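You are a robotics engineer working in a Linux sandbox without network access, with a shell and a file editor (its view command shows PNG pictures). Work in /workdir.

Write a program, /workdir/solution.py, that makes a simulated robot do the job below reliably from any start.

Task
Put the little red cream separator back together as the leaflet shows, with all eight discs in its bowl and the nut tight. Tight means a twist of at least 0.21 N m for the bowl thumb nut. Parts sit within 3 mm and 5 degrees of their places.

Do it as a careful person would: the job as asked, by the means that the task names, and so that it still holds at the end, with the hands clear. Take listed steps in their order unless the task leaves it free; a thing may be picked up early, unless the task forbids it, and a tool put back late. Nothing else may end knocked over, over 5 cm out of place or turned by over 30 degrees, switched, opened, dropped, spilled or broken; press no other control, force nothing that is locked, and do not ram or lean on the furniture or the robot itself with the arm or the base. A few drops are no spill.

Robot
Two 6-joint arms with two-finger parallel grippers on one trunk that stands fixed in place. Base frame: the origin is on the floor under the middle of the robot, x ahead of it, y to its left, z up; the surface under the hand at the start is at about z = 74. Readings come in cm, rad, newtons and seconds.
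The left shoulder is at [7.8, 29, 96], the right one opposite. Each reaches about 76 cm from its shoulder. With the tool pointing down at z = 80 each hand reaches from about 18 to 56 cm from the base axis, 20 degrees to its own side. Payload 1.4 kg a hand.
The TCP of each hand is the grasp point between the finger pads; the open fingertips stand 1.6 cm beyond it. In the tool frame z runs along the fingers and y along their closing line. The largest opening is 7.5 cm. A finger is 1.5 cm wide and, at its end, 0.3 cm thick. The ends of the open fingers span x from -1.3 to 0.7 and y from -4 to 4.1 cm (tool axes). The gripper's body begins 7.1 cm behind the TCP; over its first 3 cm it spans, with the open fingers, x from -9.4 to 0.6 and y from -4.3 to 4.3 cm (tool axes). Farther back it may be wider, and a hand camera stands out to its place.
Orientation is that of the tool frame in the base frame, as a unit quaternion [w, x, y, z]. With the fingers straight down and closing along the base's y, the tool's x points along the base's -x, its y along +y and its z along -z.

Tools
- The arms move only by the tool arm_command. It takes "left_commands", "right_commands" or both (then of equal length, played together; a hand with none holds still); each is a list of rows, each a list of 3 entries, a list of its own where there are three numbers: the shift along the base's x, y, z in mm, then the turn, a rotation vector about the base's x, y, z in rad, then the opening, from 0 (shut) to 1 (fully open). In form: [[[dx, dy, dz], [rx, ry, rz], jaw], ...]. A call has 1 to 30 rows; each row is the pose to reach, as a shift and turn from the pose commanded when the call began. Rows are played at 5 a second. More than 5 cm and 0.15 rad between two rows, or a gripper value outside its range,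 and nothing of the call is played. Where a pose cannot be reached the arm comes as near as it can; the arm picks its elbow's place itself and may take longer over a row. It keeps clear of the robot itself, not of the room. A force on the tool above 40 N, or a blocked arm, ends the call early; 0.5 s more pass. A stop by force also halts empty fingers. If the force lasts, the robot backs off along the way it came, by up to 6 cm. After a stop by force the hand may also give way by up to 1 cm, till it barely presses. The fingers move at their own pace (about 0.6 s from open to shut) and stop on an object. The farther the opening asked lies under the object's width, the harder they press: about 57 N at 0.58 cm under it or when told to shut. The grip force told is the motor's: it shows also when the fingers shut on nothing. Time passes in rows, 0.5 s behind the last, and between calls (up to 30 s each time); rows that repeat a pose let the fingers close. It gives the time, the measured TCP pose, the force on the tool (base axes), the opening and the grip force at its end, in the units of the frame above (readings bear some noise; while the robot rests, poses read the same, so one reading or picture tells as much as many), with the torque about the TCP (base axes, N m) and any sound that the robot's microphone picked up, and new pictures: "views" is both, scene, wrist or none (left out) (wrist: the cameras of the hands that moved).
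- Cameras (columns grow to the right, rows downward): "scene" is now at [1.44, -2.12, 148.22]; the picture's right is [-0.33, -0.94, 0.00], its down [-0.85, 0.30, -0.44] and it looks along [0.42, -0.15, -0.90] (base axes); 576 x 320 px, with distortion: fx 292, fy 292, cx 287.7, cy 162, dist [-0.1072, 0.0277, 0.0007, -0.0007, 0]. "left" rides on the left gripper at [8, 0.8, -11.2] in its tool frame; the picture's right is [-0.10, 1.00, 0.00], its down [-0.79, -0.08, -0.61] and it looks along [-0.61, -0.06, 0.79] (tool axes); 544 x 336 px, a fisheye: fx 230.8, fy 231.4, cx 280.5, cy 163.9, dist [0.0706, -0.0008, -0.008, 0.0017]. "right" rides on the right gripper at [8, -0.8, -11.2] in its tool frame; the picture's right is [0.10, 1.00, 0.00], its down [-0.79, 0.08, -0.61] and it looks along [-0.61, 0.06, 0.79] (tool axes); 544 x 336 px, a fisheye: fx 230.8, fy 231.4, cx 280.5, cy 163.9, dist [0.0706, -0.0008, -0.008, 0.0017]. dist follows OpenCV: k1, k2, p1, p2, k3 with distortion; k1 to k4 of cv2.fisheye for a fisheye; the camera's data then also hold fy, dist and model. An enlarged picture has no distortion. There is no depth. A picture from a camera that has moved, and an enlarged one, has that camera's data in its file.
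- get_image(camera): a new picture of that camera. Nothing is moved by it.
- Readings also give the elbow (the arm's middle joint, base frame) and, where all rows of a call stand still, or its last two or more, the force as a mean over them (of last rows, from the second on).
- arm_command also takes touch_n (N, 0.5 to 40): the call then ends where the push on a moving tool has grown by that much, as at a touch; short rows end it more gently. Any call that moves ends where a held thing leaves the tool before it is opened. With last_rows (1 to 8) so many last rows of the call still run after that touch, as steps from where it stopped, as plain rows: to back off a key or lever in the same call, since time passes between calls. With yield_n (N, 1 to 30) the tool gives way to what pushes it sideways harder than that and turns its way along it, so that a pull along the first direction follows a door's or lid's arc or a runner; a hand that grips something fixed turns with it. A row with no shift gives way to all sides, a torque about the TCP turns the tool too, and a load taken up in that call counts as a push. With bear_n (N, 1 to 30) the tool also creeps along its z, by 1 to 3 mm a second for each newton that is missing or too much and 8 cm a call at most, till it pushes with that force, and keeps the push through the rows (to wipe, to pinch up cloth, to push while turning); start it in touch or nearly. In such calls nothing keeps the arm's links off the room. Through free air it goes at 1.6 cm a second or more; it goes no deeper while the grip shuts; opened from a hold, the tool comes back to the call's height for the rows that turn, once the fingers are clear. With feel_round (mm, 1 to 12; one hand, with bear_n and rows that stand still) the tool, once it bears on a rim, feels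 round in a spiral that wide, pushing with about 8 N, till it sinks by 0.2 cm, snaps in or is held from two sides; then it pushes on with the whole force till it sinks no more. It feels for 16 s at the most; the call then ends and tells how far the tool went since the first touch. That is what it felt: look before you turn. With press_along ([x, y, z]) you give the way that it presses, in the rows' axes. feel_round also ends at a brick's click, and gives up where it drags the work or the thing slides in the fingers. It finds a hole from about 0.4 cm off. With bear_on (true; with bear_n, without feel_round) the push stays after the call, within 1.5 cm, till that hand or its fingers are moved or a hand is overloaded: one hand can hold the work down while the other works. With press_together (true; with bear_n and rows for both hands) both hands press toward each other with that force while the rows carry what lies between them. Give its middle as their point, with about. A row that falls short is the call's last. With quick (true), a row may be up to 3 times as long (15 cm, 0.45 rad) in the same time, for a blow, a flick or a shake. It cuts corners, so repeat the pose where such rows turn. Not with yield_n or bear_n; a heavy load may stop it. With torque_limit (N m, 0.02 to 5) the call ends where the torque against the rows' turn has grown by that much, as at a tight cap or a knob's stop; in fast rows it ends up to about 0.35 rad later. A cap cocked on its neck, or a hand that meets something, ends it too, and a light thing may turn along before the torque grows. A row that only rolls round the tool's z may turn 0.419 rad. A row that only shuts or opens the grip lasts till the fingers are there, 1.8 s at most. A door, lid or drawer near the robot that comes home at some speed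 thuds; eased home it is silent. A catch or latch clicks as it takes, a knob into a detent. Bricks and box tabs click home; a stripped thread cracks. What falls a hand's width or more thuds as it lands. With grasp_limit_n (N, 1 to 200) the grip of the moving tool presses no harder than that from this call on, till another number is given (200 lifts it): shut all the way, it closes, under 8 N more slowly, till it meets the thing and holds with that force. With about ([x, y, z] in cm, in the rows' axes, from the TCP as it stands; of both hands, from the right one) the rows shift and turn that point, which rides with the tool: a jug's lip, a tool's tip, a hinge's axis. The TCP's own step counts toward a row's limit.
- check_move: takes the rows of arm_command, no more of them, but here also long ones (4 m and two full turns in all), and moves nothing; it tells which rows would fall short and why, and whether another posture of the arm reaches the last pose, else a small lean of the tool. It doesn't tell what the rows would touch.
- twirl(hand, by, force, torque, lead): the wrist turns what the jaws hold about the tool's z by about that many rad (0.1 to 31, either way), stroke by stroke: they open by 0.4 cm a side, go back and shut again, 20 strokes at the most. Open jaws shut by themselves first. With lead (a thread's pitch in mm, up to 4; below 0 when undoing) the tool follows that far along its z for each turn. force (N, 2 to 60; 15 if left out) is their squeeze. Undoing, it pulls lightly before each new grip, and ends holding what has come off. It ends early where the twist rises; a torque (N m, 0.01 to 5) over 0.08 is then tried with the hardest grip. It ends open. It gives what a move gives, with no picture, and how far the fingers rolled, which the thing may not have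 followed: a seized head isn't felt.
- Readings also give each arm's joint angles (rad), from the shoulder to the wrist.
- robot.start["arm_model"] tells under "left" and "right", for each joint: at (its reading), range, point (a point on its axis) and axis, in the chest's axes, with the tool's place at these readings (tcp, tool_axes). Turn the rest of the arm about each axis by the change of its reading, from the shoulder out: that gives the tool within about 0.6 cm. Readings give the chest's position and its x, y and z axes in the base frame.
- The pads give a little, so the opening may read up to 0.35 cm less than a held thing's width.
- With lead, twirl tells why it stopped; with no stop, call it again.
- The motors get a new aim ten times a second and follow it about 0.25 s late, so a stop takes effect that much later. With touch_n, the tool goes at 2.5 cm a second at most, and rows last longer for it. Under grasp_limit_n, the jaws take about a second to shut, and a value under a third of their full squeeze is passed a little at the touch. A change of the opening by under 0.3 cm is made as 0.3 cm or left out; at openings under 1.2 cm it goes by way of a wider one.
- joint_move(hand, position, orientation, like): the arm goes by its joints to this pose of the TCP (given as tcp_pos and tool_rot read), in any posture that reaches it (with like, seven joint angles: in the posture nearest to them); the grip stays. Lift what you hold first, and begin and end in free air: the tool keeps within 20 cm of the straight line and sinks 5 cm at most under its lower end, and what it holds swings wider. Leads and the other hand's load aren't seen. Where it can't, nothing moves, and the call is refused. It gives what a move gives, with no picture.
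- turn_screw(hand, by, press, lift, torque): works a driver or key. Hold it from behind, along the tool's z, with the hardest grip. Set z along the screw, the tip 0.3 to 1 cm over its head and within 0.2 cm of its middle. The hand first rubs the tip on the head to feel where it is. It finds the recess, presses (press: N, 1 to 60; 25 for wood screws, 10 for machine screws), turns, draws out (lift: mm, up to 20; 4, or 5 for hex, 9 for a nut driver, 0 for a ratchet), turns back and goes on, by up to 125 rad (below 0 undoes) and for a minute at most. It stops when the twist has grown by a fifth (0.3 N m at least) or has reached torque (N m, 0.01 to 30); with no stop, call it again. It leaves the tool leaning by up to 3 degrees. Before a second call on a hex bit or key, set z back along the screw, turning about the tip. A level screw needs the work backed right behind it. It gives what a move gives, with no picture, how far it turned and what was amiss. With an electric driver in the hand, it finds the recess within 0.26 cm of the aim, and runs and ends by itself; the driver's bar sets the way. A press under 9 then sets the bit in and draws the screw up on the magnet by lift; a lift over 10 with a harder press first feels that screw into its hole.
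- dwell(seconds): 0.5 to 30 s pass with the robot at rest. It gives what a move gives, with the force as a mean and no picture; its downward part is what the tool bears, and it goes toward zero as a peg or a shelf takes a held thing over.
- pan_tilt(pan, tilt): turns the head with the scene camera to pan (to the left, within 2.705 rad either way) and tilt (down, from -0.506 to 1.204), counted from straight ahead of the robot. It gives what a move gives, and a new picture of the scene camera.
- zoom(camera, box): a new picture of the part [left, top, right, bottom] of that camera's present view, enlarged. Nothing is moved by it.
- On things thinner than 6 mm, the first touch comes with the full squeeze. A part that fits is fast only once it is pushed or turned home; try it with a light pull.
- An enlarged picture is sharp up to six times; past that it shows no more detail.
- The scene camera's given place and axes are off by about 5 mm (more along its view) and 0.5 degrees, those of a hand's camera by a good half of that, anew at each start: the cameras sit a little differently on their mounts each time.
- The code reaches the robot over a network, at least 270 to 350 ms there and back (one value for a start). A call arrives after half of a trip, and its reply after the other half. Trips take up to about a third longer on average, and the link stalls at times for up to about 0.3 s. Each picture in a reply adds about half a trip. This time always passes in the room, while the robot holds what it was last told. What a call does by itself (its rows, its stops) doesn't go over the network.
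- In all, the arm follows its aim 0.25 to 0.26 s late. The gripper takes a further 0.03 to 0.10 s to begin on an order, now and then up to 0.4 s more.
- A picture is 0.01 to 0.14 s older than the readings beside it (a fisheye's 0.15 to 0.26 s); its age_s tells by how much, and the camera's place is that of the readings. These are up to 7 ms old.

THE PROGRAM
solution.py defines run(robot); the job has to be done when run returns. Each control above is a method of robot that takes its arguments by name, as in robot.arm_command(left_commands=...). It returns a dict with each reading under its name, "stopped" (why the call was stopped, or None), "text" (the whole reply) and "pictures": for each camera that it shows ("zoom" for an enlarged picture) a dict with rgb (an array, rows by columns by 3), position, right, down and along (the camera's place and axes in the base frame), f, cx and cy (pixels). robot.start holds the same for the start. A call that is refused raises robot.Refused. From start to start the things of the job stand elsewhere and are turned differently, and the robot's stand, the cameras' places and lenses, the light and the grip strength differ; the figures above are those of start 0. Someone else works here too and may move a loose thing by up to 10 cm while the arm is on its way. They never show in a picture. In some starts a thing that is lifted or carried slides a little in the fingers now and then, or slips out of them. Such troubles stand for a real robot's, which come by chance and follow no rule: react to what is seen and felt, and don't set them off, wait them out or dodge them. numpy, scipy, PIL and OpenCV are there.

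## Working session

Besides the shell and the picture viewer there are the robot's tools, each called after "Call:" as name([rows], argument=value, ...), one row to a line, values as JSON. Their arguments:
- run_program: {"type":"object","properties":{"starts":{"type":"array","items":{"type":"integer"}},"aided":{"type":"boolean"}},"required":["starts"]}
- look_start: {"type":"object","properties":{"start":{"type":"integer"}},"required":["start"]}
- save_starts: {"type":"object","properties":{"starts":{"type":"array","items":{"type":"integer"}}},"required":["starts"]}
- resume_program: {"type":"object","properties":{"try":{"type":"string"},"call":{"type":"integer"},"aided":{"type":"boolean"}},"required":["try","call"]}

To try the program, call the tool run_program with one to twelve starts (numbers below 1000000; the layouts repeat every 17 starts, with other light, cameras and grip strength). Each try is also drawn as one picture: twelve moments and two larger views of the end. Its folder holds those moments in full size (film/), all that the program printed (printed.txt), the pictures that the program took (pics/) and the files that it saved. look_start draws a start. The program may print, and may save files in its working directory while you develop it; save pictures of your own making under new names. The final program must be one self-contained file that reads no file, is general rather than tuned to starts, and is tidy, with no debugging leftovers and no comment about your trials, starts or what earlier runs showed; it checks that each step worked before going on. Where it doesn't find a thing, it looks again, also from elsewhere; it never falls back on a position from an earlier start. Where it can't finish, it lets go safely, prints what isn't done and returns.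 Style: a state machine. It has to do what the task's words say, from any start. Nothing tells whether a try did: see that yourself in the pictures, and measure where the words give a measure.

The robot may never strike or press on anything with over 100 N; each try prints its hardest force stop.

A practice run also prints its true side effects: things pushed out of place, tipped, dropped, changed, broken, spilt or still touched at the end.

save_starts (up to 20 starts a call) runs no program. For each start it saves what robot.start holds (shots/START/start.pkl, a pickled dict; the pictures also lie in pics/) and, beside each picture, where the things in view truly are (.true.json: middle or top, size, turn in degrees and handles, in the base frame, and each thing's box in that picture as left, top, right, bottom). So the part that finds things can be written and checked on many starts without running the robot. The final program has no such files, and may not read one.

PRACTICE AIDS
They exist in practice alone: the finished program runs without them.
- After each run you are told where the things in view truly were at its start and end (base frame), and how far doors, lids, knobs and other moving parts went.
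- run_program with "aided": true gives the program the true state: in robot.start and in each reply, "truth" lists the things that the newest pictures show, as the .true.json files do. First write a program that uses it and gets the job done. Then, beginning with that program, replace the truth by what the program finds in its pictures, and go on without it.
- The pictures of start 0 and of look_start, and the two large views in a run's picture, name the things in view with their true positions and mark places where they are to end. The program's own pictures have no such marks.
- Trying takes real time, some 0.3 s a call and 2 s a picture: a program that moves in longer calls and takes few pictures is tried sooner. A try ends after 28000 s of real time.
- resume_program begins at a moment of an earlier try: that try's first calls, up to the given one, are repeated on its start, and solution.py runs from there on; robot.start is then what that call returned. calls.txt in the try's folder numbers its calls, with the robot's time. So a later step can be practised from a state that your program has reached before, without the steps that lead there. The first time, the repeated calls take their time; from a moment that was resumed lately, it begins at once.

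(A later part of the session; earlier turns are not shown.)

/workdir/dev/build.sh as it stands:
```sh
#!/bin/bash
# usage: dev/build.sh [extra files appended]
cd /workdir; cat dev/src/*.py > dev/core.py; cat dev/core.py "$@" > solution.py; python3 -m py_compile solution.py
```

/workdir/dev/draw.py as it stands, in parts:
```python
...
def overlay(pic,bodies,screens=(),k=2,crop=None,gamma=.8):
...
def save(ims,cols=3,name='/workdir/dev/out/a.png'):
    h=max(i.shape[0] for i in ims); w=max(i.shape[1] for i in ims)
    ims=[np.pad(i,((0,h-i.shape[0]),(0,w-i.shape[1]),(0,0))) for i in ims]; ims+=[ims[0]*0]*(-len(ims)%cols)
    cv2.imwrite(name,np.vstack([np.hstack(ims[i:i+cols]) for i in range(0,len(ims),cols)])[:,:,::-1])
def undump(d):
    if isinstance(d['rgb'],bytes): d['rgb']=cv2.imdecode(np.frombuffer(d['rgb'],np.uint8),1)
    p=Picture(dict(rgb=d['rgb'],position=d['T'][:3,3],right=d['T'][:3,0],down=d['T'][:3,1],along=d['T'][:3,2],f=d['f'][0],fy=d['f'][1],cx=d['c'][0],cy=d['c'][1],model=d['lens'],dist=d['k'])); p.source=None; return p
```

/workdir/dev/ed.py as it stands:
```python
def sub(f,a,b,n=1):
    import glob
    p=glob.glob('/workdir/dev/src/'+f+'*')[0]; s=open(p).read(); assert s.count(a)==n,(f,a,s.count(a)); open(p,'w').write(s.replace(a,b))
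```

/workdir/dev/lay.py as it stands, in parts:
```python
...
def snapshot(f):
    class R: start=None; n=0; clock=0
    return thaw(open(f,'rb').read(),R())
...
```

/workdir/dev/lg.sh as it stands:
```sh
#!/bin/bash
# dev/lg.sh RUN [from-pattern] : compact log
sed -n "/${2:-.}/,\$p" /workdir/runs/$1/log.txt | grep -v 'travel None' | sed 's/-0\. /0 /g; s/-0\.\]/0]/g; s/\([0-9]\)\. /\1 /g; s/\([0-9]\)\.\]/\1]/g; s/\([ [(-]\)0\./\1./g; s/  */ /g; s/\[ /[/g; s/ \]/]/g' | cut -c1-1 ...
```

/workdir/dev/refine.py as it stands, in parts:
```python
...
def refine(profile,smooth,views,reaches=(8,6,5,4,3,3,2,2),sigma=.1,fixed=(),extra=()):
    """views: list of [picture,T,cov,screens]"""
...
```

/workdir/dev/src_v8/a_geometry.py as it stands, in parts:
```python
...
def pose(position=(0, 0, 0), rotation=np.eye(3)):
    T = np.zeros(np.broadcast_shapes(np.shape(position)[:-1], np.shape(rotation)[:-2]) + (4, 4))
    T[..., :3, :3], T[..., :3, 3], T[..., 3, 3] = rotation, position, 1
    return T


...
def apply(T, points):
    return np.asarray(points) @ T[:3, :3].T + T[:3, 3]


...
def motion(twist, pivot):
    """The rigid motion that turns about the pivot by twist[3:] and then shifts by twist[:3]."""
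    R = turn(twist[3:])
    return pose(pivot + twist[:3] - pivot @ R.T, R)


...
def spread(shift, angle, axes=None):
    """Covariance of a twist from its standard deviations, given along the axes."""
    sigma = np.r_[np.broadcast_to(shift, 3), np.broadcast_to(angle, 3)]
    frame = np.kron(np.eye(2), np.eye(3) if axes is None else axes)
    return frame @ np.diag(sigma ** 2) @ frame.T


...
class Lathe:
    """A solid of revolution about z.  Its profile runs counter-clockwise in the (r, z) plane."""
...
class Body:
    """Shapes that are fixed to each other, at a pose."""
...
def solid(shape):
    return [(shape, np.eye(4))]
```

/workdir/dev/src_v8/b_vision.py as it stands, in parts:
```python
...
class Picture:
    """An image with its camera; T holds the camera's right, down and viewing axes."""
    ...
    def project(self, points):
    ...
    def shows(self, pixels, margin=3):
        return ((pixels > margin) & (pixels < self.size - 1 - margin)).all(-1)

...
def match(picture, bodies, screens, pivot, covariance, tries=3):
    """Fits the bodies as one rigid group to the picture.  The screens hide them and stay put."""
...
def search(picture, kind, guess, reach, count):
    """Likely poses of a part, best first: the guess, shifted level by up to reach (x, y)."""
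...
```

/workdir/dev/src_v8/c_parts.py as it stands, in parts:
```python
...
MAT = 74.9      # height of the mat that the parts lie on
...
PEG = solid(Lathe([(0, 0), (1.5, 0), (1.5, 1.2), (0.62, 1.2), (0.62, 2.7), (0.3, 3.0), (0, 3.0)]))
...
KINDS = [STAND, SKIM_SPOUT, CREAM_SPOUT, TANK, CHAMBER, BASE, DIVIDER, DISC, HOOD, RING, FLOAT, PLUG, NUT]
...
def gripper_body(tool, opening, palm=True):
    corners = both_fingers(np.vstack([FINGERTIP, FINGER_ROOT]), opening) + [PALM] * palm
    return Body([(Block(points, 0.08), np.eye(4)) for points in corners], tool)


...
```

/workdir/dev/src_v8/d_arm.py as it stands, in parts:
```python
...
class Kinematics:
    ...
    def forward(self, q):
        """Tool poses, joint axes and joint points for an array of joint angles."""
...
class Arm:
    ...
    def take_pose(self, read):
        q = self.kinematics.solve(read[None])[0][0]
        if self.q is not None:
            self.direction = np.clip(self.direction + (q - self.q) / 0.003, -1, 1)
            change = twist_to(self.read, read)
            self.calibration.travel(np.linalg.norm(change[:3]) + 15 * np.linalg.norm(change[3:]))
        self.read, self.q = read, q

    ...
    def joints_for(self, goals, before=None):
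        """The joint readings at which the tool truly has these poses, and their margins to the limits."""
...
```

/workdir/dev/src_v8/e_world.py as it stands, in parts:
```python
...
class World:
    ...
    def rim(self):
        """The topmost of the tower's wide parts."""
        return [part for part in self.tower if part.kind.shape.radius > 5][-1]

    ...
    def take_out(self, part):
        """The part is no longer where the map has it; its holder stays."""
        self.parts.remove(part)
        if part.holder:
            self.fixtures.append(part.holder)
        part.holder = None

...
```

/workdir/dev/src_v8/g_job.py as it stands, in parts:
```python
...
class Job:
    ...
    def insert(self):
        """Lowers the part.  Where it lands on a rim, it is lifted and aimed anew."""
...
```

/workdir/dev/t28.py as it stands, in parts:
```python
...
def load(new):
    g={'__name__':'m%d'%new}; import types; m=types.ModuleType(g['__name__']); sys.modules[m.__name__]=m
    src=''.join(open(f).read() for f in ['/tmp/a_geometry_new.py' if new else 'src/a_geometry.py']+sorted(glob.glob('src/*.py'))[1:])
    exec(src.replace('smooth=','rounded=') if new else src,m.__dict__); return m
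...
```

```bash
cd /workdir
cat dev/refine.py; cat dev/t36.py; cat dev/lay.py; ls runs/029_start37/*.pkl | xargs -n1 basename | tr '\n' ' '; python3 - <<'EOF'
import pickle,numpy as np
s=pickle.load(open('/workdir/shots/0/start.pkl','rb'))
for k in('left','right'): print(np.array(s['arm_model'][k]['range']).round(2).tolist(), s['arm_model'][k]['at'])
EOF
```

```text
import sys,pickle; sys.path.insert(0,'dev')
from draw import *
np.set_printoptions(precision=2,suppress=True,linewidth=170)
def refine(profile,smooth,views,reaches=(8,6,5,4,3,3,2,2),sigma=.1,fixed=(),extra=()):
    """views: list of [picture,T,cov,screens]"""
    V=np.array(profile,float); V0=V.copy(); n=len(V); tw=[np.zeros(6) for _ in views]
    for L in reaches:
        sh=Lathe(V,smooth); H=np.eye(2*n)/sigma**2; b=-(V-V0).ravel()/sigma**2; back=[]; sup=np.zeros(n); tot=np.zeros(n)+1e-6; S=[]
        for i in range(n):
            if V0[i,0]==0: H[2*i,2*i]+=1e8
        for i,c in fixed: H[2*i+c,2*i+c]+=1e8
        for (pic,T,cov,scr),t in zip(views,tw):
            piv=apply(T,sh.middle); Tn=motion(t,piv)@T; P,Tg=visible_outline(pic,[Body(solid(sh),Tn)],list(scr)+[Body([e],Tn) for e in extra])
            if len(P)<20: back.append(None); continue
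            u,nn=pic.trace(P,Tg); off,w=pic.edges(u,nn,L); agree=w*np.exp(-.5*(off/.9)**2); S.append(agree.mean()); w=w/(1+(off/max(.8,L/2.5))**2)**2/(1+len(P)/100)
            Jp=np.einsum('ni,nij->nj',nn,pixel_rates(pic,P,piv+t[:3])); Q=apply(inverse(Tn),P); rz=np.c_[np.hypot(Q[:,0],Q[:,1]),Q[:,2]]
            s=np.clip(((rz[:,None]-sh.start)*sh.along).sum(2),0,sh.length); d=np.linalg.norm(rz[:,None]-sh.start-s[...,None]*sh.along,axis=2); i0=d.argmin(1); k=np.arange(len(P)); f=s[k,i0]/sh.length[i0]; i1=(i0+1)%n
            gr=(Jp[:,:3]*(unit(Q*[1,1,0])@Tn[:3,:3].T)).sum(1); gz=Jp[:,:3]@Tn[:3,2]; J=np.zeros((len(P),2*n))
            J[k,2*i0]+=gr*(1-f);J[k,2*i0+1]+=gz*(1-f);J[k,2*i1]+=gr*f;J[k,2*i1+1]+=gz*f
            vi=np.where(f<.01,i0,np.where(f>.99,i1,-1)); np.add.at(sup,vi[vi>=0],agree[vi>=0]); np.add.at(tot,vi[vi>=0],1)
            pr=np.linalg.inv(cov); A=np.linalg.inv((Jp.T*w)@Jp+pr); B=(Jp.T*w)@J; c=Jp.T@(w*off)-pr@t
            H+=(J.T*w)@J-B.T@A@B; b+=J.T@(w*off)-B.T@A@c; back.append((A,B,c))
        dv=np.linalg.solve(H,b); V=V+dv.reshape(-1,2); V[V0[:,0]==0,0]=0
        for j,x in enumerate(back):
            if x: tw[j]=tw[j]+x[0]@(x[2]-x[1]@dv)
    print(' '.join(f'({r:.2f},{z:.2f}|{s/t:.1f}/{t:.0f})' for (r,z),s,t in zip(V,sup,tot))); print('  support',np.array(S))
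    return V,[motion(t,apply(v[1],sh.middle))@v[1] for v,t in zip(views,tw)]
import sys,pickle,glob
from refine import *
K={k.name:k for k in KINDS}
def collect(name):
    out=[]
    for f in sorted(glob.glob('/workdir/runs/02[457]_*/p*.pkl')):
        r=f.split('/')[-2]
        if r[-2:] not in('23','25','27','14','t4','t6'): continue
        d=pickle.load(open(f,'rb'))
        if d['tool'] is None: continue
        held=d['held'] and d['held'][0]==name
        T=d['held'][1] if held else next((T for n,T,h in d['parts'] if n==name),None)
        if T is None: continue
        p=undump(d); m=apply(T,K[name].shape.middle)
        if np.linalg.norm(m-p.eye)>30 or not p.shows(p.project(m),30) or (m-p.eye)@p.T[:3,2]<5: continue
        others=[Body(K[n].pieces,X) for n,X,h in d['parts'] if n!=name and np.linalg.norm(X[:3,3]-T[:3,3])<25]
        if d['held'] and not held: others.append(Body(K[d['held'][0]].pieces,d['held'][1]))
        out.append((r,f[-8:-4],d['what'],held,p,T,others+[gripper_body(d['tool'],d['width'])]))
    return out
if __name__=='__main__':
    for name in('tank','plug','float'):
        o=collect(name); pickle.dump([(a,b,c,h) for a,b,c,h,*_ in o],open(f'/tmp/{name}.pk','wb')); print(name,len(o),' '.join(f'{a[-2:]}:{int(b)}{c[0]}{"H"*int(bool(h))}' for a,b,c,h,*_ in o))
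import json,pickle,glob,sys
exec(open('/workdir/dev/core.py').read()); exec(open('/workdir/dev/dbg.py').read())
K={k.name:k for k in KINDS}; K['separator stand']=STAND
def snapshot(f):
    class R: start=None; n=0; clock=0
    return thaw(open(f,'rb').read(),R())
REL={BASE:[(8.5,13)],RING:[(9,21.5)],DIVIDER:[(1.2,21.5)],DISC:[(x,y) for x in(-14,-6.5) for y in(13.5,21.5,29.5,37.5)],SKIM_SPOUT:[(-12.5,-15)],CREAM_SPOUT:[(-.5,-15)],FLOAT:[(10,-13)],PLUG:[(9.5,-22)],NUT:[(1.2,36.5)],HOOD:[(7.5,39)],CHAMBER:[(-15,-37)],TANK:[(4,-37)]}
def layout(i):
    d={}
    for c in ['scene','left','right']:
        for t in json.load(open(f'/workdir/shots/{i}/pics/000_{c}.true.json'))['things']: d[t['name']]=t
    class R: start=pickle.load(open(f'/workdir/shots/{i}/start.pkl','rb')); n=0; clock=0
    job=Job(R); w=job.world; st=d['separator stand']; S=pose((*st['centre'][:2],MAT))@spin((st['yaw']+90)*DEG)
    w.parts=[Part(STAND,S@spin(np.pi))]; w.stand.seated=True; w.leaflet=Body(LEAFLET,w.stand.T)
    for k,ps in REL.items():
        for p in ps:
            T=S@pose((*p,k.rest))@spin(-90*DEG)
            if k in(HOOD,CHAMBER,TANK,BASE) and k.name in d: T[:2,3]=d[k.name]['centre'][:2]
            w.parts.append(Part(k,T))
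            if k.holder: w.put_in_holder(w.parts[-1])
    for a in w.arms: a.calibrated=True; a.take_pose(a.parked())
    job.take_over=lambda a:setattr(job,'arm',a)
    return job
p0015.pkl p0021.pkl p0023.pkl p0030.pkl p0032.pkl p0038.pkl p0040.pkl p0047.pkl p0049.pkl p0057.pkl p0059.pkl p0066.pkl p0068.pkl p0074.pkl p0076.pkl p0080.pkl p0082.pkl p0090.pkl p0092.pkl p0099.pkl p0101.pkl p0107.pkl p0109.pkl p0116.pkl p0118.pkl p0128.pkl p0131.pkl p0137.pkl p0139.pkl p0144.pkl p0147.pkl p0150.pkl p0153.pkl p0156.pkl p0157.pkl p0158.pkl p0159.pkl p0160.pkl p0161.pkl p0162.pkl p0163.pkl p0164.pkl p0171.pkl p0173.pkl p0176.pkl p0178.pkl p0181.pkl p0189.pkl p0191.pkl p0198.pkl p0201.pkl p0207.pkl p0209.pkl p0216.pkl p0218.pkl p0221.pkl p0231.pkl p0235.pkl p0241.pkl p0244.pkl p0250.pkl p0252.pkl p0258.pkl p0260.pkl p0262.pkl p0267.pkl p0272.pkl p0275.pkl p0279.pkl p0281.pkl p0283.pkl p0288.pkl p0294.pkl p0296.pkl p0298.pkl p0303.pkl p0308.pkl p0310.pkl p0312.pkl p0317.pkl p0322.pkl p0324.pkl p0326.pkl p0331.pkl p0333.pkl p0339.pkl p0341.pkl p0343.pkl p0349.pkl p0353.pkl p0360.pkl p0362.pkl p0364.pkl p0369.pkl p0374.pkl p0378.pkl p0385.pkl p0387.pkl p0389.pkl p0394.pkl p0400.pkl p0402.pkl p0404.pkl p0409.pkl p0416.pkl p0418.pkl rec.pkl [[-2.58, 3.02], [-1.54, 2.06], [0.0, 0.0], [0.03, 3.05], [-1.54, 1.54], [0.03, 3.11], [-2.06, 2.06]] [0.49655, 0.19565, 0.0, 1.5502, 1.3919, 1.56573, 0.49428]
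[[-2.58, 3.02], [-1.54, 2.06], [0.0, 0.0], [0.03, 3.05], [-1.54, 1.54], [0.03, 3.11], [-2.06, 2.06]] [0.74578, 0.24749, 0.0, 1.48737, 1.40464, 1.57551, 0.74211]
```

```bash
cd /workdir; dev/lg.sh 029_start37 | grep -v -E 'descend|tower|room|at grip|aim ' | sed -n 28,110p | cut -c1-150
```

```text
 [68 187s] approach fit(.69/128 [-.04 .05 .01] [0 0 0]) T[.17 -.21 0] t0 y-89.0
 [71 194s] closed 4.54 F[0 0 0] g13
 [72 196s] lifted 4.51 F[1 0 -2] g12
 [74 202s] measure fit(.43/112 [.19 .04 .2] [.8 .9 -.1]) T[.3 .03 -.1] t5 y-134.0
 [76 205s] measure fit(.45/112 [.02 .01 -.03] [.6 .2 0]) T[.2 0 -.11] t3 y-134.0
 [80 212s] verify .78 .00 [0 .02 .05] [.1 -.4 0] T[.27 -.02 -.1] t0 y-138.0 z[84.6, 85.8]
== step 4 cone disc right cost .0 tilt 10 at [33.09 4.08 76.1]
 [82 222s] approach fit(.70/126 [-.04 .01 .01] [0 0 0]) T[.12 -.18 0] t0 y-89.0
 [87 232s] closed 4.84 F[0 0 0] g14
 [88 235s] lifted 4.84 F[0 0 -1] g15
 [90 240s] measure fit(.59/127 [.09 .03 .06] [-2.6 7.6 0]) T[.21 -.04 -.12] t8 y-118.0
 [92 246s] measure fit(.59/127 [-.05 -.02 .03] [0 .5 0]) T[.27 0 -.07] t1 y-118.0
 [99 260s] verify .76 .00 [.01 0 .07] [.1 -.2 0] T[.26 .01 -.12] t0 y-122.0 z[85.0, 86.2]
== step 5 cone disc right cost .0 tilt 10 at [25.57 4.02 76.1]
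 [101 268s] approach fit(.66/127 [-.01 -.02 -.02] [-.1 0 0]) T[.14 -.21 0] t0 y-89.0
 [104 275s] closed 4.69 F[0 0 0] g12
 [105 277s] lifted 4.53 F[0 0 -1] g12
 [107 282s] measure fit(.52/121 [.23 .09 .08] [-.8 5.1 0]) T[.31 .03 -.1] t5 y-134.0
 [109 287s] measure fit(.59/121 [.02 .01 -.01] [.4 .1 0]) T[.3 -.05 -.1] t2 y-134.0
 [116 302s] verify .79 .00 [.01 -.01 .08] [.2 -.2 0] T[.25 -.07 -.11] t0 y-130.0 z[85.4, 86.6]
== step 6 cone disc right cost .0 tilt 10 at [33.04 12.11 76.1]
 [118 312s] approach fit(.66/127 [0 -.02 -.02] [0 0 0]) T[.06 -.2 0] t0 y-89.0
 [122 320s] closed 4.67 F[-2 -2 -1] g12
 [123 322s] lifted 4.51 F[-1 -2 -2] g11
 [124] SOUND heard: thud
 [124] STOP stopped in row 8 (right hand): the held thing left the tool; the commanded pose is now the measured one
-> recover
 [124 327s] setback keeps slipping out of the fingers
-> look_around
 [128 338s] around True T[-7.5 .98 -19.37] t0 y-89.0
== step 6 cone disc right cost .0 tilt 10 at [25.51 12.03 76.1]
 [131 350s] approach fit(.68/127 [.01 -.01 -.03] [0 0 0]) T[.09 -.23 0] t0 y-89.0
 [134 357s] closed 4.53 F[1 0 1] g10
 [135 359s] lifted 4.51 F[-2 -3 -1] g9
 [137 366s] measure fit(.57/125 [.13 .05 .1] [-.4 1.7 0]) T[.24 -.04 -.15] t2 y-135.0
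 [139 369s] measure fit(.56/125 [0 0 0] [0 0 0]) T[.28 0 -.12] t1 y-135.0
 [144 379s] verify .81 .00 [0 .02 .11] [.1 -.2 0] T[.27 -.01 -.13] t0 y-137.0 z[85.8, 87.0]
== step 7 cone disc right cost .9 tilt 10 at [33.31 16.08 75.03]
 [147 390s] approach fit(.38/111 [-.04 -.11 .8] [8.5 18.9 0]) T[-.05 -.2 .14] t162 y113.0
 [147 390s] setback is not where it was
-> look_around
 [150 400s] around True T[-.04 -.2 .14] t162 y113.0
== step 7 cone disc right cost 4.4 tilt 5 at [33.59 16.11 74.7]
 [153 413s] approach fit(.29/107 [.01 .06 -.16] [6.3 -2.2 0]) T[-.25 -.27 .51] t162 y113.0
 [153 413s] setback is not where it was
-> look_around
 [156 424s] around False T[-.25 -.27 .51] t162 y113.0
-> look_elsewhere
 [157 424s] elsewhere cone disc T[-.25 -.27 .51] t162 y113.0
 [158 424s] elsewhere cone disc T[-.25 -.27 .51] t162 y113.0
 [159 424s] elsewhere cone disc T[-.25 -.27 .51] t162 y113.0
 [160 424s] elsewhere cone disc T[-.25 -.27 .51] t162 y113.0
 [161 424s] elsewhere cone disc T[-.25 -.27 .51] t162 y113.0
 [162 424s] elsewhere cone disc T[-.25 -.27 .51] t162 y113.0
 [163 424s] elsewhere cone disc T[-.25 -.27 .51] t162 y113.0
 [164 424s] elsewhere cone disc T[-.25 -.27 .51] t162 y113.0
-> look_closely
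 [167 450s] calibrate left True 1
 [169 456s] calibrate left True 2
 [171 461s] closely cone disc T[-.24 -.26 .51] t162 y113.0
 [173 468s] closely cone disc T[-.24 -.26 .51] t162 y113.0
 [176 480s] closely cone disc T[-.24 -.26 .51] t162 y113.0
 [178 487s] closely cone disc T[-.24 -.26 .51] t162 y113.0
== step 7 cone disc right cost .8 tilt 25 at [32.94 20.12 76.1]
 [181 500s] approach fit(.48/127 [.01 .04 0] [0 0 0]) T[.06 -.13 0] t0 y-89.0
 [186 511s] closed 4.62 F[-1 -2 0] g12
 [187 514s] lifted 4.60 F[-2 -2 -3] g12
 [189 521s] measure fit(.60/115 [.06 .04 .07] [.8 -.2 0]) T[.33 .02 -.07] t2 y-131.0
 [191 524s] measure fit(.66/116 [0 .01 0] [.1 .1 0]) T[.33 .01 -.11] t1 y-131.0
 [198 539s] verify .74 .00 [-.02 0 .08] [-.1 .1 0] T[.29 .03 -.09] t0 y-131.0 z[86.2, 87.4]
== step 8 cone disc right cost .3 tilt 20 at [25.42 20.05 76.1]
 [201 549s] approach fit(.64/127 [.02 -.05 -.03] [0 -.1 0]) T[.08 -.23 0] t0 y-89.0
 [204 556s] closed 4.50 F[0 -4 0] g15
 [205 558s] lifted 4.50 F[-2 -5 -2] g14
 [207 565s] measure fit(.62/116 [.07 .03 .11] [.5 .7 0]) T[.26 .05 -.04] t2 y-136.0
 [209 568s] measure fit(.59/116 [-.02 0 .01] [.5 .4 0]) T[.22 .03 -.07] t1 y-136.0
 [216 582s] verify .71 .00 [-.01 -.03 .07] [0 .3 0] T[.28 -.04 -.07] t0 y-143.0 z[86.6, 87.8]
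-> look_elsewhere
 [218 589s] elsewhere cone disc T[.28 -.04 -.07] t0 y-143.0
== step 9 cone disc right cost 1.9 tilt 20 at [33.14 16.25 74.91]
 [221 604s] approach fit(.44/131 [-.33 -.18 .88] [3 2.4 0]) T[.07 -.22 -.84] t180 y116.0
 [228 619s] closed 4.77 F[-1 -2 0] g14
 [229 621s] lifted 4.77 F[1 1 -1] g14
```

```bash
cd /workdir/dev; cat > t41.py <<'EOF'
import pickle,sys
from draw import *
K={k.name:k for k in KINDS}
ims=[]
for r,n in (('029_start37',147),('029_start37',221),('029_start37',201),('029_start36',0)):
    if not n: continue
    d=pickle.load(open(f'/workdir/runs/{r}/p{n:04d}.pkl','rb')); p=undump(d)
    ims.append(overlay(p,[],k=1,gamma=.7))
save(ims)
EOF
python3 t41.py
```

```text
(no output)
```

View /workdir/dev/out/a.png

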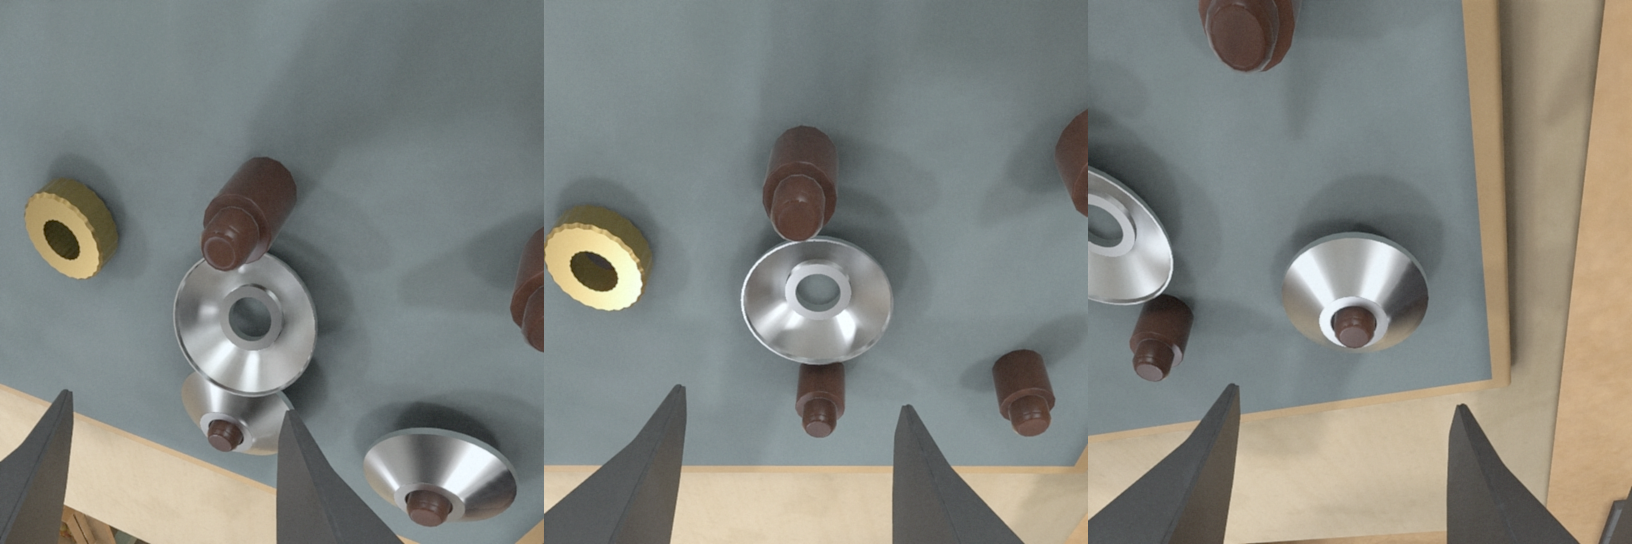

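```bash
cd /workdir/dev; cat > t42.py <<'EOF'
import pickle,sys,glob
from refine import *
K={k.name:k for k in KINDS}
# pegs: positions from first picture's parts with holders
def pegviews(run,kindname):
    files=sorted(glob.glob(f'/workdir/runs/{run}/p*.pkl')); known={}; out=[]
    for f in files:
        d=pickle.load(open(f,'rb')); cur=[T for n,T,h in d['parts'] if n==kindname and h]
        for T in cur:
            key=next((k for k in known if np.hypot(*(np.array(k)-T[:2,3]))<2),tuple(T[:2,3])); known[key]=T[:2,3].copy()
        if d['tool'] is None or d['what']!='approach': continue
        p=undump(d)
        for xy in known.values():
            if any(np.hypot(*(xy-T[:2,3]))<2 for T in cur): continue
            T=pose((*xy,MAT)); m=apply(T,(0,0,1.5))
            if p.shows(p.project(m),60) and np.linalg.norm(m-p.eye)<26:
                out.append([p,T,spread([.3,.3,.03],[.003,.003,1e-4]),[Body(K[n].pieces,X) for n,X,h in d['parts']]+[gripper_body(d['tool'],d['width'])]])
    return out
for kn in('cone disc','dividing disc'):
    V=pegviews('029_start37',kn)+pegviews('029_start34',kn)+pegviews('029_start38',kn); print(kn,len(V))
    prof=[(0,0),(.95,0),(.95,2.15),(.62,2.15),(.62,3.0),(.45,3.4),(0,3.4)]
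    for v in V:
        b=Body(solid(Lathe(prof)),v[1]); f=match(v[0],[b],v[3],b.middle,v[2]); v[1]=motion(f.twist,b.middle)@v[1]
    P,Ts=refine(prof,(),V[:16],sigma=.2,fixed=[(1,1)])
    if kn=='cone disc': save([overlay(v[0],[Body(solid(Lathe(P)),T)],v[3],k=2,crop=(apply(T,(0,0,1.5)),360)) for v,T in list(zip(V,Ts))[:4]],cols=4)
# disc underside
V=[]
for n,tilt in((147,0),(153,0),(221,0)):
    d=pickle.load(open(f'/workdir/runs/029_start37/p{n:04d}.pkl','rb')); p=undump(d)
    t=d['truth']; t=sum([v if isinstance(v,list) else [v] for v in t.values()],[]) if isinstance(t,dict) else t
    x=[x for x in t if 'disc' in x.get('name','') and x.get('tilt',0)>100][0]; print(x)
EOF
python3 t42.py
```

```text
cone disc 31
(0.00,0.00|0.0/0) (0.89,0.00|0.6/182) (0.91,2.15|0.4/278) (0.62,2.06|0.3/203) (0.57,3.03|0.3/276) (0.46,3.21|0.3/337) (0.00,3.40|0.0/0)
  support [0.43 0.45 0.46 0.45 0.43 0.38 0.39 0.51 0.41 0.47 0.58 0.48 0.37 0.42 0.37 0.37]
dividing disc 0
(0.00,0.00|0.0/0) (0.95,0.00|0.0/0) (0.95,2.15|0.0/0) (0.62,2.15|0.0/0) (0.62,3.00|0.0/0) (0.45,3.40|0.0/0) (0.00,3.40|0.0/0)
  support []
{'name': 'cone disc', 'centre': [33.0, 15.8, 75.7], 'size': [4.9, 4.9, 1.2], 'yaw': 113.0, 'tilt': 162, 'foot_top_z': [74.1, 77.3]}
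{'name': 'cone disc', 'centre': [33.0, 15.8, 75.7], 'size': [4.9, 4.9, 1.2], 'yaw': 113.0, 'tilt': 162, 'foot_top_z': [74.1, 77.3]}
{'name': 'cone disc', 'centre': [32.9, 15.9, 75.5], 'size': [4.9, 4.9, 1.2], 'yaw': 116.0, 'tilt': 180, 'foot_top_z': [74.9, 76.1]}
```

View /workdir/dev/out/a.png

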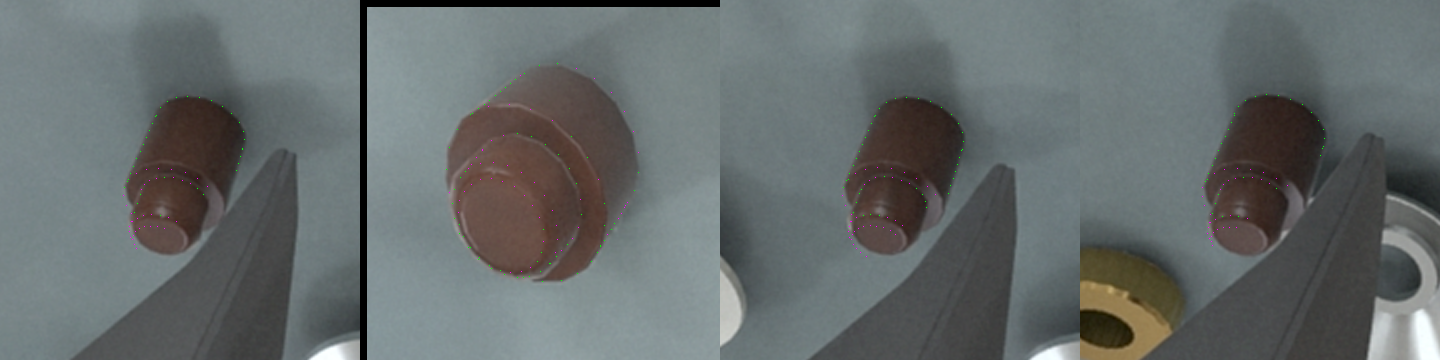

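```bash
cd /workdir; for r in 027_start21 027_start31; do dev/lg.sh $r 'step 12' | grep -E 'approach|around|elsewhere|closely|measure|STOP' | head -14| cut -c1-130; done; cd dev; cat > t43.py <<'EOF'
import pickle,sys,glob
from draw import *
def truths(d):
    t=d.get('truth') or []; return sum([v if isinstance(v,list) else [v] for v in t.values()],[]) if isinstance(t,dict) else t
ims=[]
for r in('027_start21','027_start31'):
    for f in sorted(glob.glob(f'/workdir/runs/{r}/p*.pkl')):
        d=pickle.load(open(f,'rb')); x=[x for x in truths(d) if 'nut' in x.get('name','') and x.get('tilt',0)>50]
        if x:
            p=undump(d); c=np.array(x[0]['centre']); s=p.focal[0]/np.linalg.norm(c-p.eye)
            if p.shows(p.project(c),5): print(r,f[-8:-4],d['what'],x[0]['centre'],x[0]['tilt'],x[0]['yaw'],round(s,1)); ims.append((s,overlay(p,[],k=4,crop=(c,260),gamma=.8)))
ims.sort(key=lambda a:-a[0]); save([i for _,i in ims[:5]],cols=5)
EOF
python3 t43.py
```

```text
 [278 715s] approach fit(.72/79 [-.03 .05 -.01] [.1 0 0]) base[46 -10 86.2] t0 y-116.0 hood[46.1 -10 87.2] t2 y-94.0
 [283] STOP stopped in row 11 (left hand): the held thing left the tool; the commanded pose is now the measured one
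-> look_around
 [287 736s] around False base[46 -10 86.2] t0 y-116.0 hood[46.1 -10 87.2] t2 y-94.0
-> look_elsewhere
 [288 736s] elsewhere thumb nut base[46 -10 86.2] t0 y-116.0 hood[46.1 -10 87.2] t2 y-94.0
 [289 736s] elsewhere thumb nut base[46 -10 86.2] t0 y-116.0 hood[46.1 -10 87.2] t2 y-94.0
 [290 736s] elsewhere thumb nut base[46 -10 86.2] t0 y-116.0 hood[46.1 -10 87.2] t2 y-94.0
 [291 736s] elsewhere thumb nut base[46 -10 86.2] t0 y-116.0 hood[46.1 -10 87.2] t2 y-94.0
 [292 736s] elsewhere thumb nut base[46 -10 86.2] t0 y-116.0 hood[46.1 -10 87.2] t2 y-94.0
 [293 736s] elsewhere thumb nut base[46 -10 86.2] t0 y-116.0 hood[46.1 -10 87.2] t2 y-94.0
 [294 736s] elsewhere thumb nut base[46 -10 86.2] t0 y-116.0 hood[46.1 -10 87.2] t2 y-94.0
 [295 736s] elsewhere thumb nut base[46 -10 86.2] t0 y-116.0 hood[46.1 -10 87.2] t2 y-94.0
-> look_closely
 [331 815s] approach fit(.76/75 [-.05 .37 .25] [.3 -.5 .1]) base[51.1 -15 86.2] t0 y76.0 hood[51 -15.1 87.1] t1 y55.0
 [338 833s] measure fit(.65/59 [0 .02 -.2] [.5 .5 0])
 [340 837s] measure fit(.48/62 [-.05 .06 .03] [2.2 2 0])
 [343 845s] measure fit(.48/63 [0 .02 0] [0 .2 0])
-> look_around
 [354 872s] around False base[51.1 -15 86.2] t0 y77.0 hood[51 -15 87.1] t0 y55.0
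-> look_elsewhere
 [355 872s] elsewhere thumb nut base[51.1 -15 86.2] t0 y77.0 hood[51 -15 87.1] t0 y55.0
 [356 872s] elsewhere thumb nut base[51.1 -15 86.2] t0 y77.0 hood[51 -15 87.1] t0 y55.0
 [357 872s] elsewhere thumb nut base[51.1 -15 86.2] t0 y77.0 hood[51 -15 87.1] t0 y55.0
 [358 872s] elsewhere thumb nut base[51.1 -15 86.2] t0 y77.0 hood[51 -15 87.1] t0 y55.0
 [359 872s] elsewhere thumb nut base[51.1 -15 86.2] t0 y77.0 hood[51 -15 87.1] t0 y55.0
 [360 872s] elsewhere thumb nut base[51.1 -15 86.2] t0 y77.0 hood[51 -15 87.1] t0 y55.0
 [361 872s] elsewhere thumb nut base[51.1 -15 86.2] t0 y77.0 hood[51 -15 87.1] t0 y55.0Traceback (most recent call last):
  File "/workdir/dev/t43.py", line 12, in <module>
    ims.sort(key=lambda a:-a[0]); save([i for _,i in ims[:5]],cols=5)
                                  ~~~~^^^^^^^^^^^^^^^^^^^^^^^^^^^^^^^
  File "/workdir/dev/draw.py", line 13, in save
    h=max(i.shape[0] for i in ims); w=max(i.shape[1] for i in ims)
ValueError: max() iterable argument is empty
```

```bash
cd /workdir/dev; cat > /tmp/e1.py <<'EOF'
import sys; sys.path.insert(0,'/workdir/dev')
from ed import sub
sub('c','''    return solid(Lathe([(0.75, 0.97), (2.3, 0), (2.42, 0), (2.42, 0.22), (1.1, 1.2)]
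                       + [(1.1, top)] * (top > 1.2) + [(0.75, top)], smooth=(0, 1)))''',
'''    return solid(Lathe([(0.75, 0.97), (1.07, 0.97), (2.3, 0), (2.42, 0), (2.42, 0.22), (1.1, 1.2)]
                       + [(1.1, top)] * (top > 1.2) + [(0.75, top)], smooth=(2,)))''')
sub('c','PEG = solid(Lathe([(0, 0), (1.5, 0), (1.5, 1.2), (0.62, 1.2), (0.62, 2.7), (0.3, 3.0), (0, 3.0)]))',
 'PEG = solid(Lathe([(0, 0), (0.9, 0), (0.9, 2.1), (0.6, 2.1), (0.6, 3.0), (0.45, 3.2), (0, 3.2)]))')
sub('b','"""Likely poses of a part, best first: the guess, shifted level by up to reach (x, y)."""','"""Scores and likely poses of a part, best first: the guess, shifted level by up to reach (x, y)."""')
sub('b','best.append(pose(place, guess[:3, :3]))','best.append((scores.max(), pose(place, guess[:3, :3])))')
sub('e','for T in search(picture, rim.kind, rim.T, (13, 13), 2):','for _, T in search(picture, rim.kind, rim.T, (13, 13), 2):')
sub('g','for guess in search(world.head.aim','for _, guess in search(world.head.aim')
EOF
python3 /tmp/e1.py; ./build.sh
cat > t44.py <<'EOF'
# any-pose search trial
import time
exec(open('/workdir/dev/lay.py').read())
from draw import overlay,save
import draw
def undump(d):
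    if isinstance(d['rgb'],bytes): d['rgb']=cv2.imdecode(np.frombuffer(d['rgb'],np.uint8),1)
    p=Picture(dict(rgb=d['rgb'],position=d['T'][:3,3],right=d['T'][:3,0],down=d['T'][:3,1],along=d['T'][:3,2],f=d['f'][0],fy=d['f'][1],cx=d['c'][0],cy=d['c'][1],model=d['lens'],dist=d['k'])); p.source=None; return p
def truths(d):
    t=d.get('truth') or []; return sum([v if isinstance(v,list) else [v] for v in t.values()],[]) if isinstance(t,dict) else t
def case(run,n,kind):
    d=pickle.load(open(f'/workdir/runs/{run}/p{n:04d}.pkl','rb')); p=undump(d)
    f=[f for f in sorted(glob.glob(f'/workdir/runs/{run}/s*.bin')) if int(f.split('/')[-1][1:5])<n][-1]
    job=snapshot(f); w=job.world
    for b in w.fixtures+[q.holder for q in w.parts if q.holder]:
        if len(b.pieces)==1 and b.pieces[0][0].height<3.3: b.pieces=PEG
    w.doubts=[]
    if job.part in w.parts: w.take_out(job.part)
    if d['tool'] is not None:
        p.source=job.arm; job.arm.width=d['width']; job.arm.take_pose(job.arm.kinematics.forward(job.arm.joints_for(d['tool'][None])[0])[0][0])
    return d,p,job
EOF
for r in 029_start48:'step 6' 029_start42:INJECT 029_start36:INJECT 029_start35:'step 17'; do echo $r; ./lg.sh ${r%:*} "${r#*:}" | grep -E 'approach|around|closely|INJECT|SKIP|elsewhere' | awk '{k=$3; if(k!="elsewhere"||l!=k)print; l=k}' | head -14 | cut -c1-140; done
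```

```text
029_start48:step 6
 [227 514s] approach fit(.58/126 [.07 -.05 .01] [.1 0 -.1]) T[-.25 .03 0] t0 y-90.0
 [246 566s] approach fit(.58/125 [.16 -.09 .04] [.1 0 -.1]) T[-.27 .05 0] t0 y-90.0
 [264 610s] approach fit(.61/123 [-.01 -.03 .01] [.2 0 0]) T[-.22 .01 0] t0 y-90.0
 [286 664s] approach fit(.29/132 [.38 .25 .65] [-1.5 17.3 0]) T[.18 .41 .5] t55 y-84.0
-> look_around
 [289 676s] around False T[.18 .41 .5] t55 y-84.0
-> look_elsewhere
 [290 676s] elsewhere cone disc T[.18 .41 .5] t55 y-84.0
-> look_closely
 [303 703s] closely cone disc T[.18 .41 .5] t55 y-84.0
 [305 710s] closely cone disc T[.18 .41 .5] t55 y-84.0
 [308 722s] closely cone disc T[.18 .41 .5] t55 y-84.0
 [310 728s] closely cone disc T[.18 .41 .5] t55 y-84.0
 [313 742s] approach fit(.61/132 [.04 -.01 0] [.2 .1 0]) T[-.23 0 0] t0 y-90.0
029_start42:INJECT
INJECT drop at [27.01 19.07 96.21] width .02
-> look_around
 [186 478s] around False T[-1.72 2.72 -19.61] t56 y-27.0
-> look_elsewhere
 [187 478s] elsewhere cone disc T[-1.72 2.72 -19.61] t56 y-27.0
-> look_closely
 [201 516s] closely cone disc T[-1.69 2.75 -19.61] t56 y-27.0
 [203 523s] closely cone disc T[-1.69 2.75 -19.61] t56 y-27.0
 [206 535s] closely cone disc T[-1.69 2.75 -19.61] t56 y-27.0
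 [208 542s] closely cone disc T[-1.69 2.75 -19.61] t56 y-27.0
SKIP
 [214 559s] approach fit(.63/219 [.23 .03 -.24] [-.1 .2 0]) T[-.59 -.96 0] t0 y178.0
 [234 615s] approach fit(.63/92 [.04 -.02 .02] [.1 -.1 0]) base[40.3 -14.6 86.2] t0 y75.0 hood[40.4 -14.7 87.1] t1 y141.0
 [360 1040s] approach fit(.74/535 [-.01 -.04 .01] [-.3 -.1 -1]) T[-.73 -3.86 .01] t0 y-88.0
029_start36:INJECT
INJECT drop at [46.99 4.01 95.73] width .07
-> look_around
 [209 542s] around False T[3.41 .89 -20.43] t122 y107.0
-> look_elsewhere
 [210 542s] elsewhere dividing disc T[3.41 .89 -20.43] t122 y107.0
-> look_around
 [216 542s] around False T[-13.89 23.12 .79] t122 y107.0
-> look_elsewhere
 [217 542s] elsewhere dividing disc T[-13.89 23.12 .79] t122 y107.0
-> look_closely
 [226 583s] closely dividing disc T[-13.89 23.12 .79] t122 y107.0
 [228 591s] closely dividing disc T[-13.89 23.12 .79] t122 y107.0
 [231 603s] closely dividing disc T[-13.89 23.12 .79] t122 y107.0
 [233 610s] closely dividing disc T[-13.89 23.12 .79] t122 y107.0
029_start35:step 17
 [529 1420s] approach fit(.38/315 [.45 -.9 -.71] [.2 .5 0])
-> look_around
 [531 1426s] around True
 [533 1436s] approach fit(.39/318 [.31 -.71 -.78] [1 .6 0])
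-> look_around
 [535 1442s] around False
-> look_elsewhere
 [536 1442s] elsewhere tank
-> look_closely
 [545 1474s] closely tank
 [547 1482s] closely tank
 [550 1495s] closely tank
 [552 1503s] closely tank
-> look_elsewhere
```

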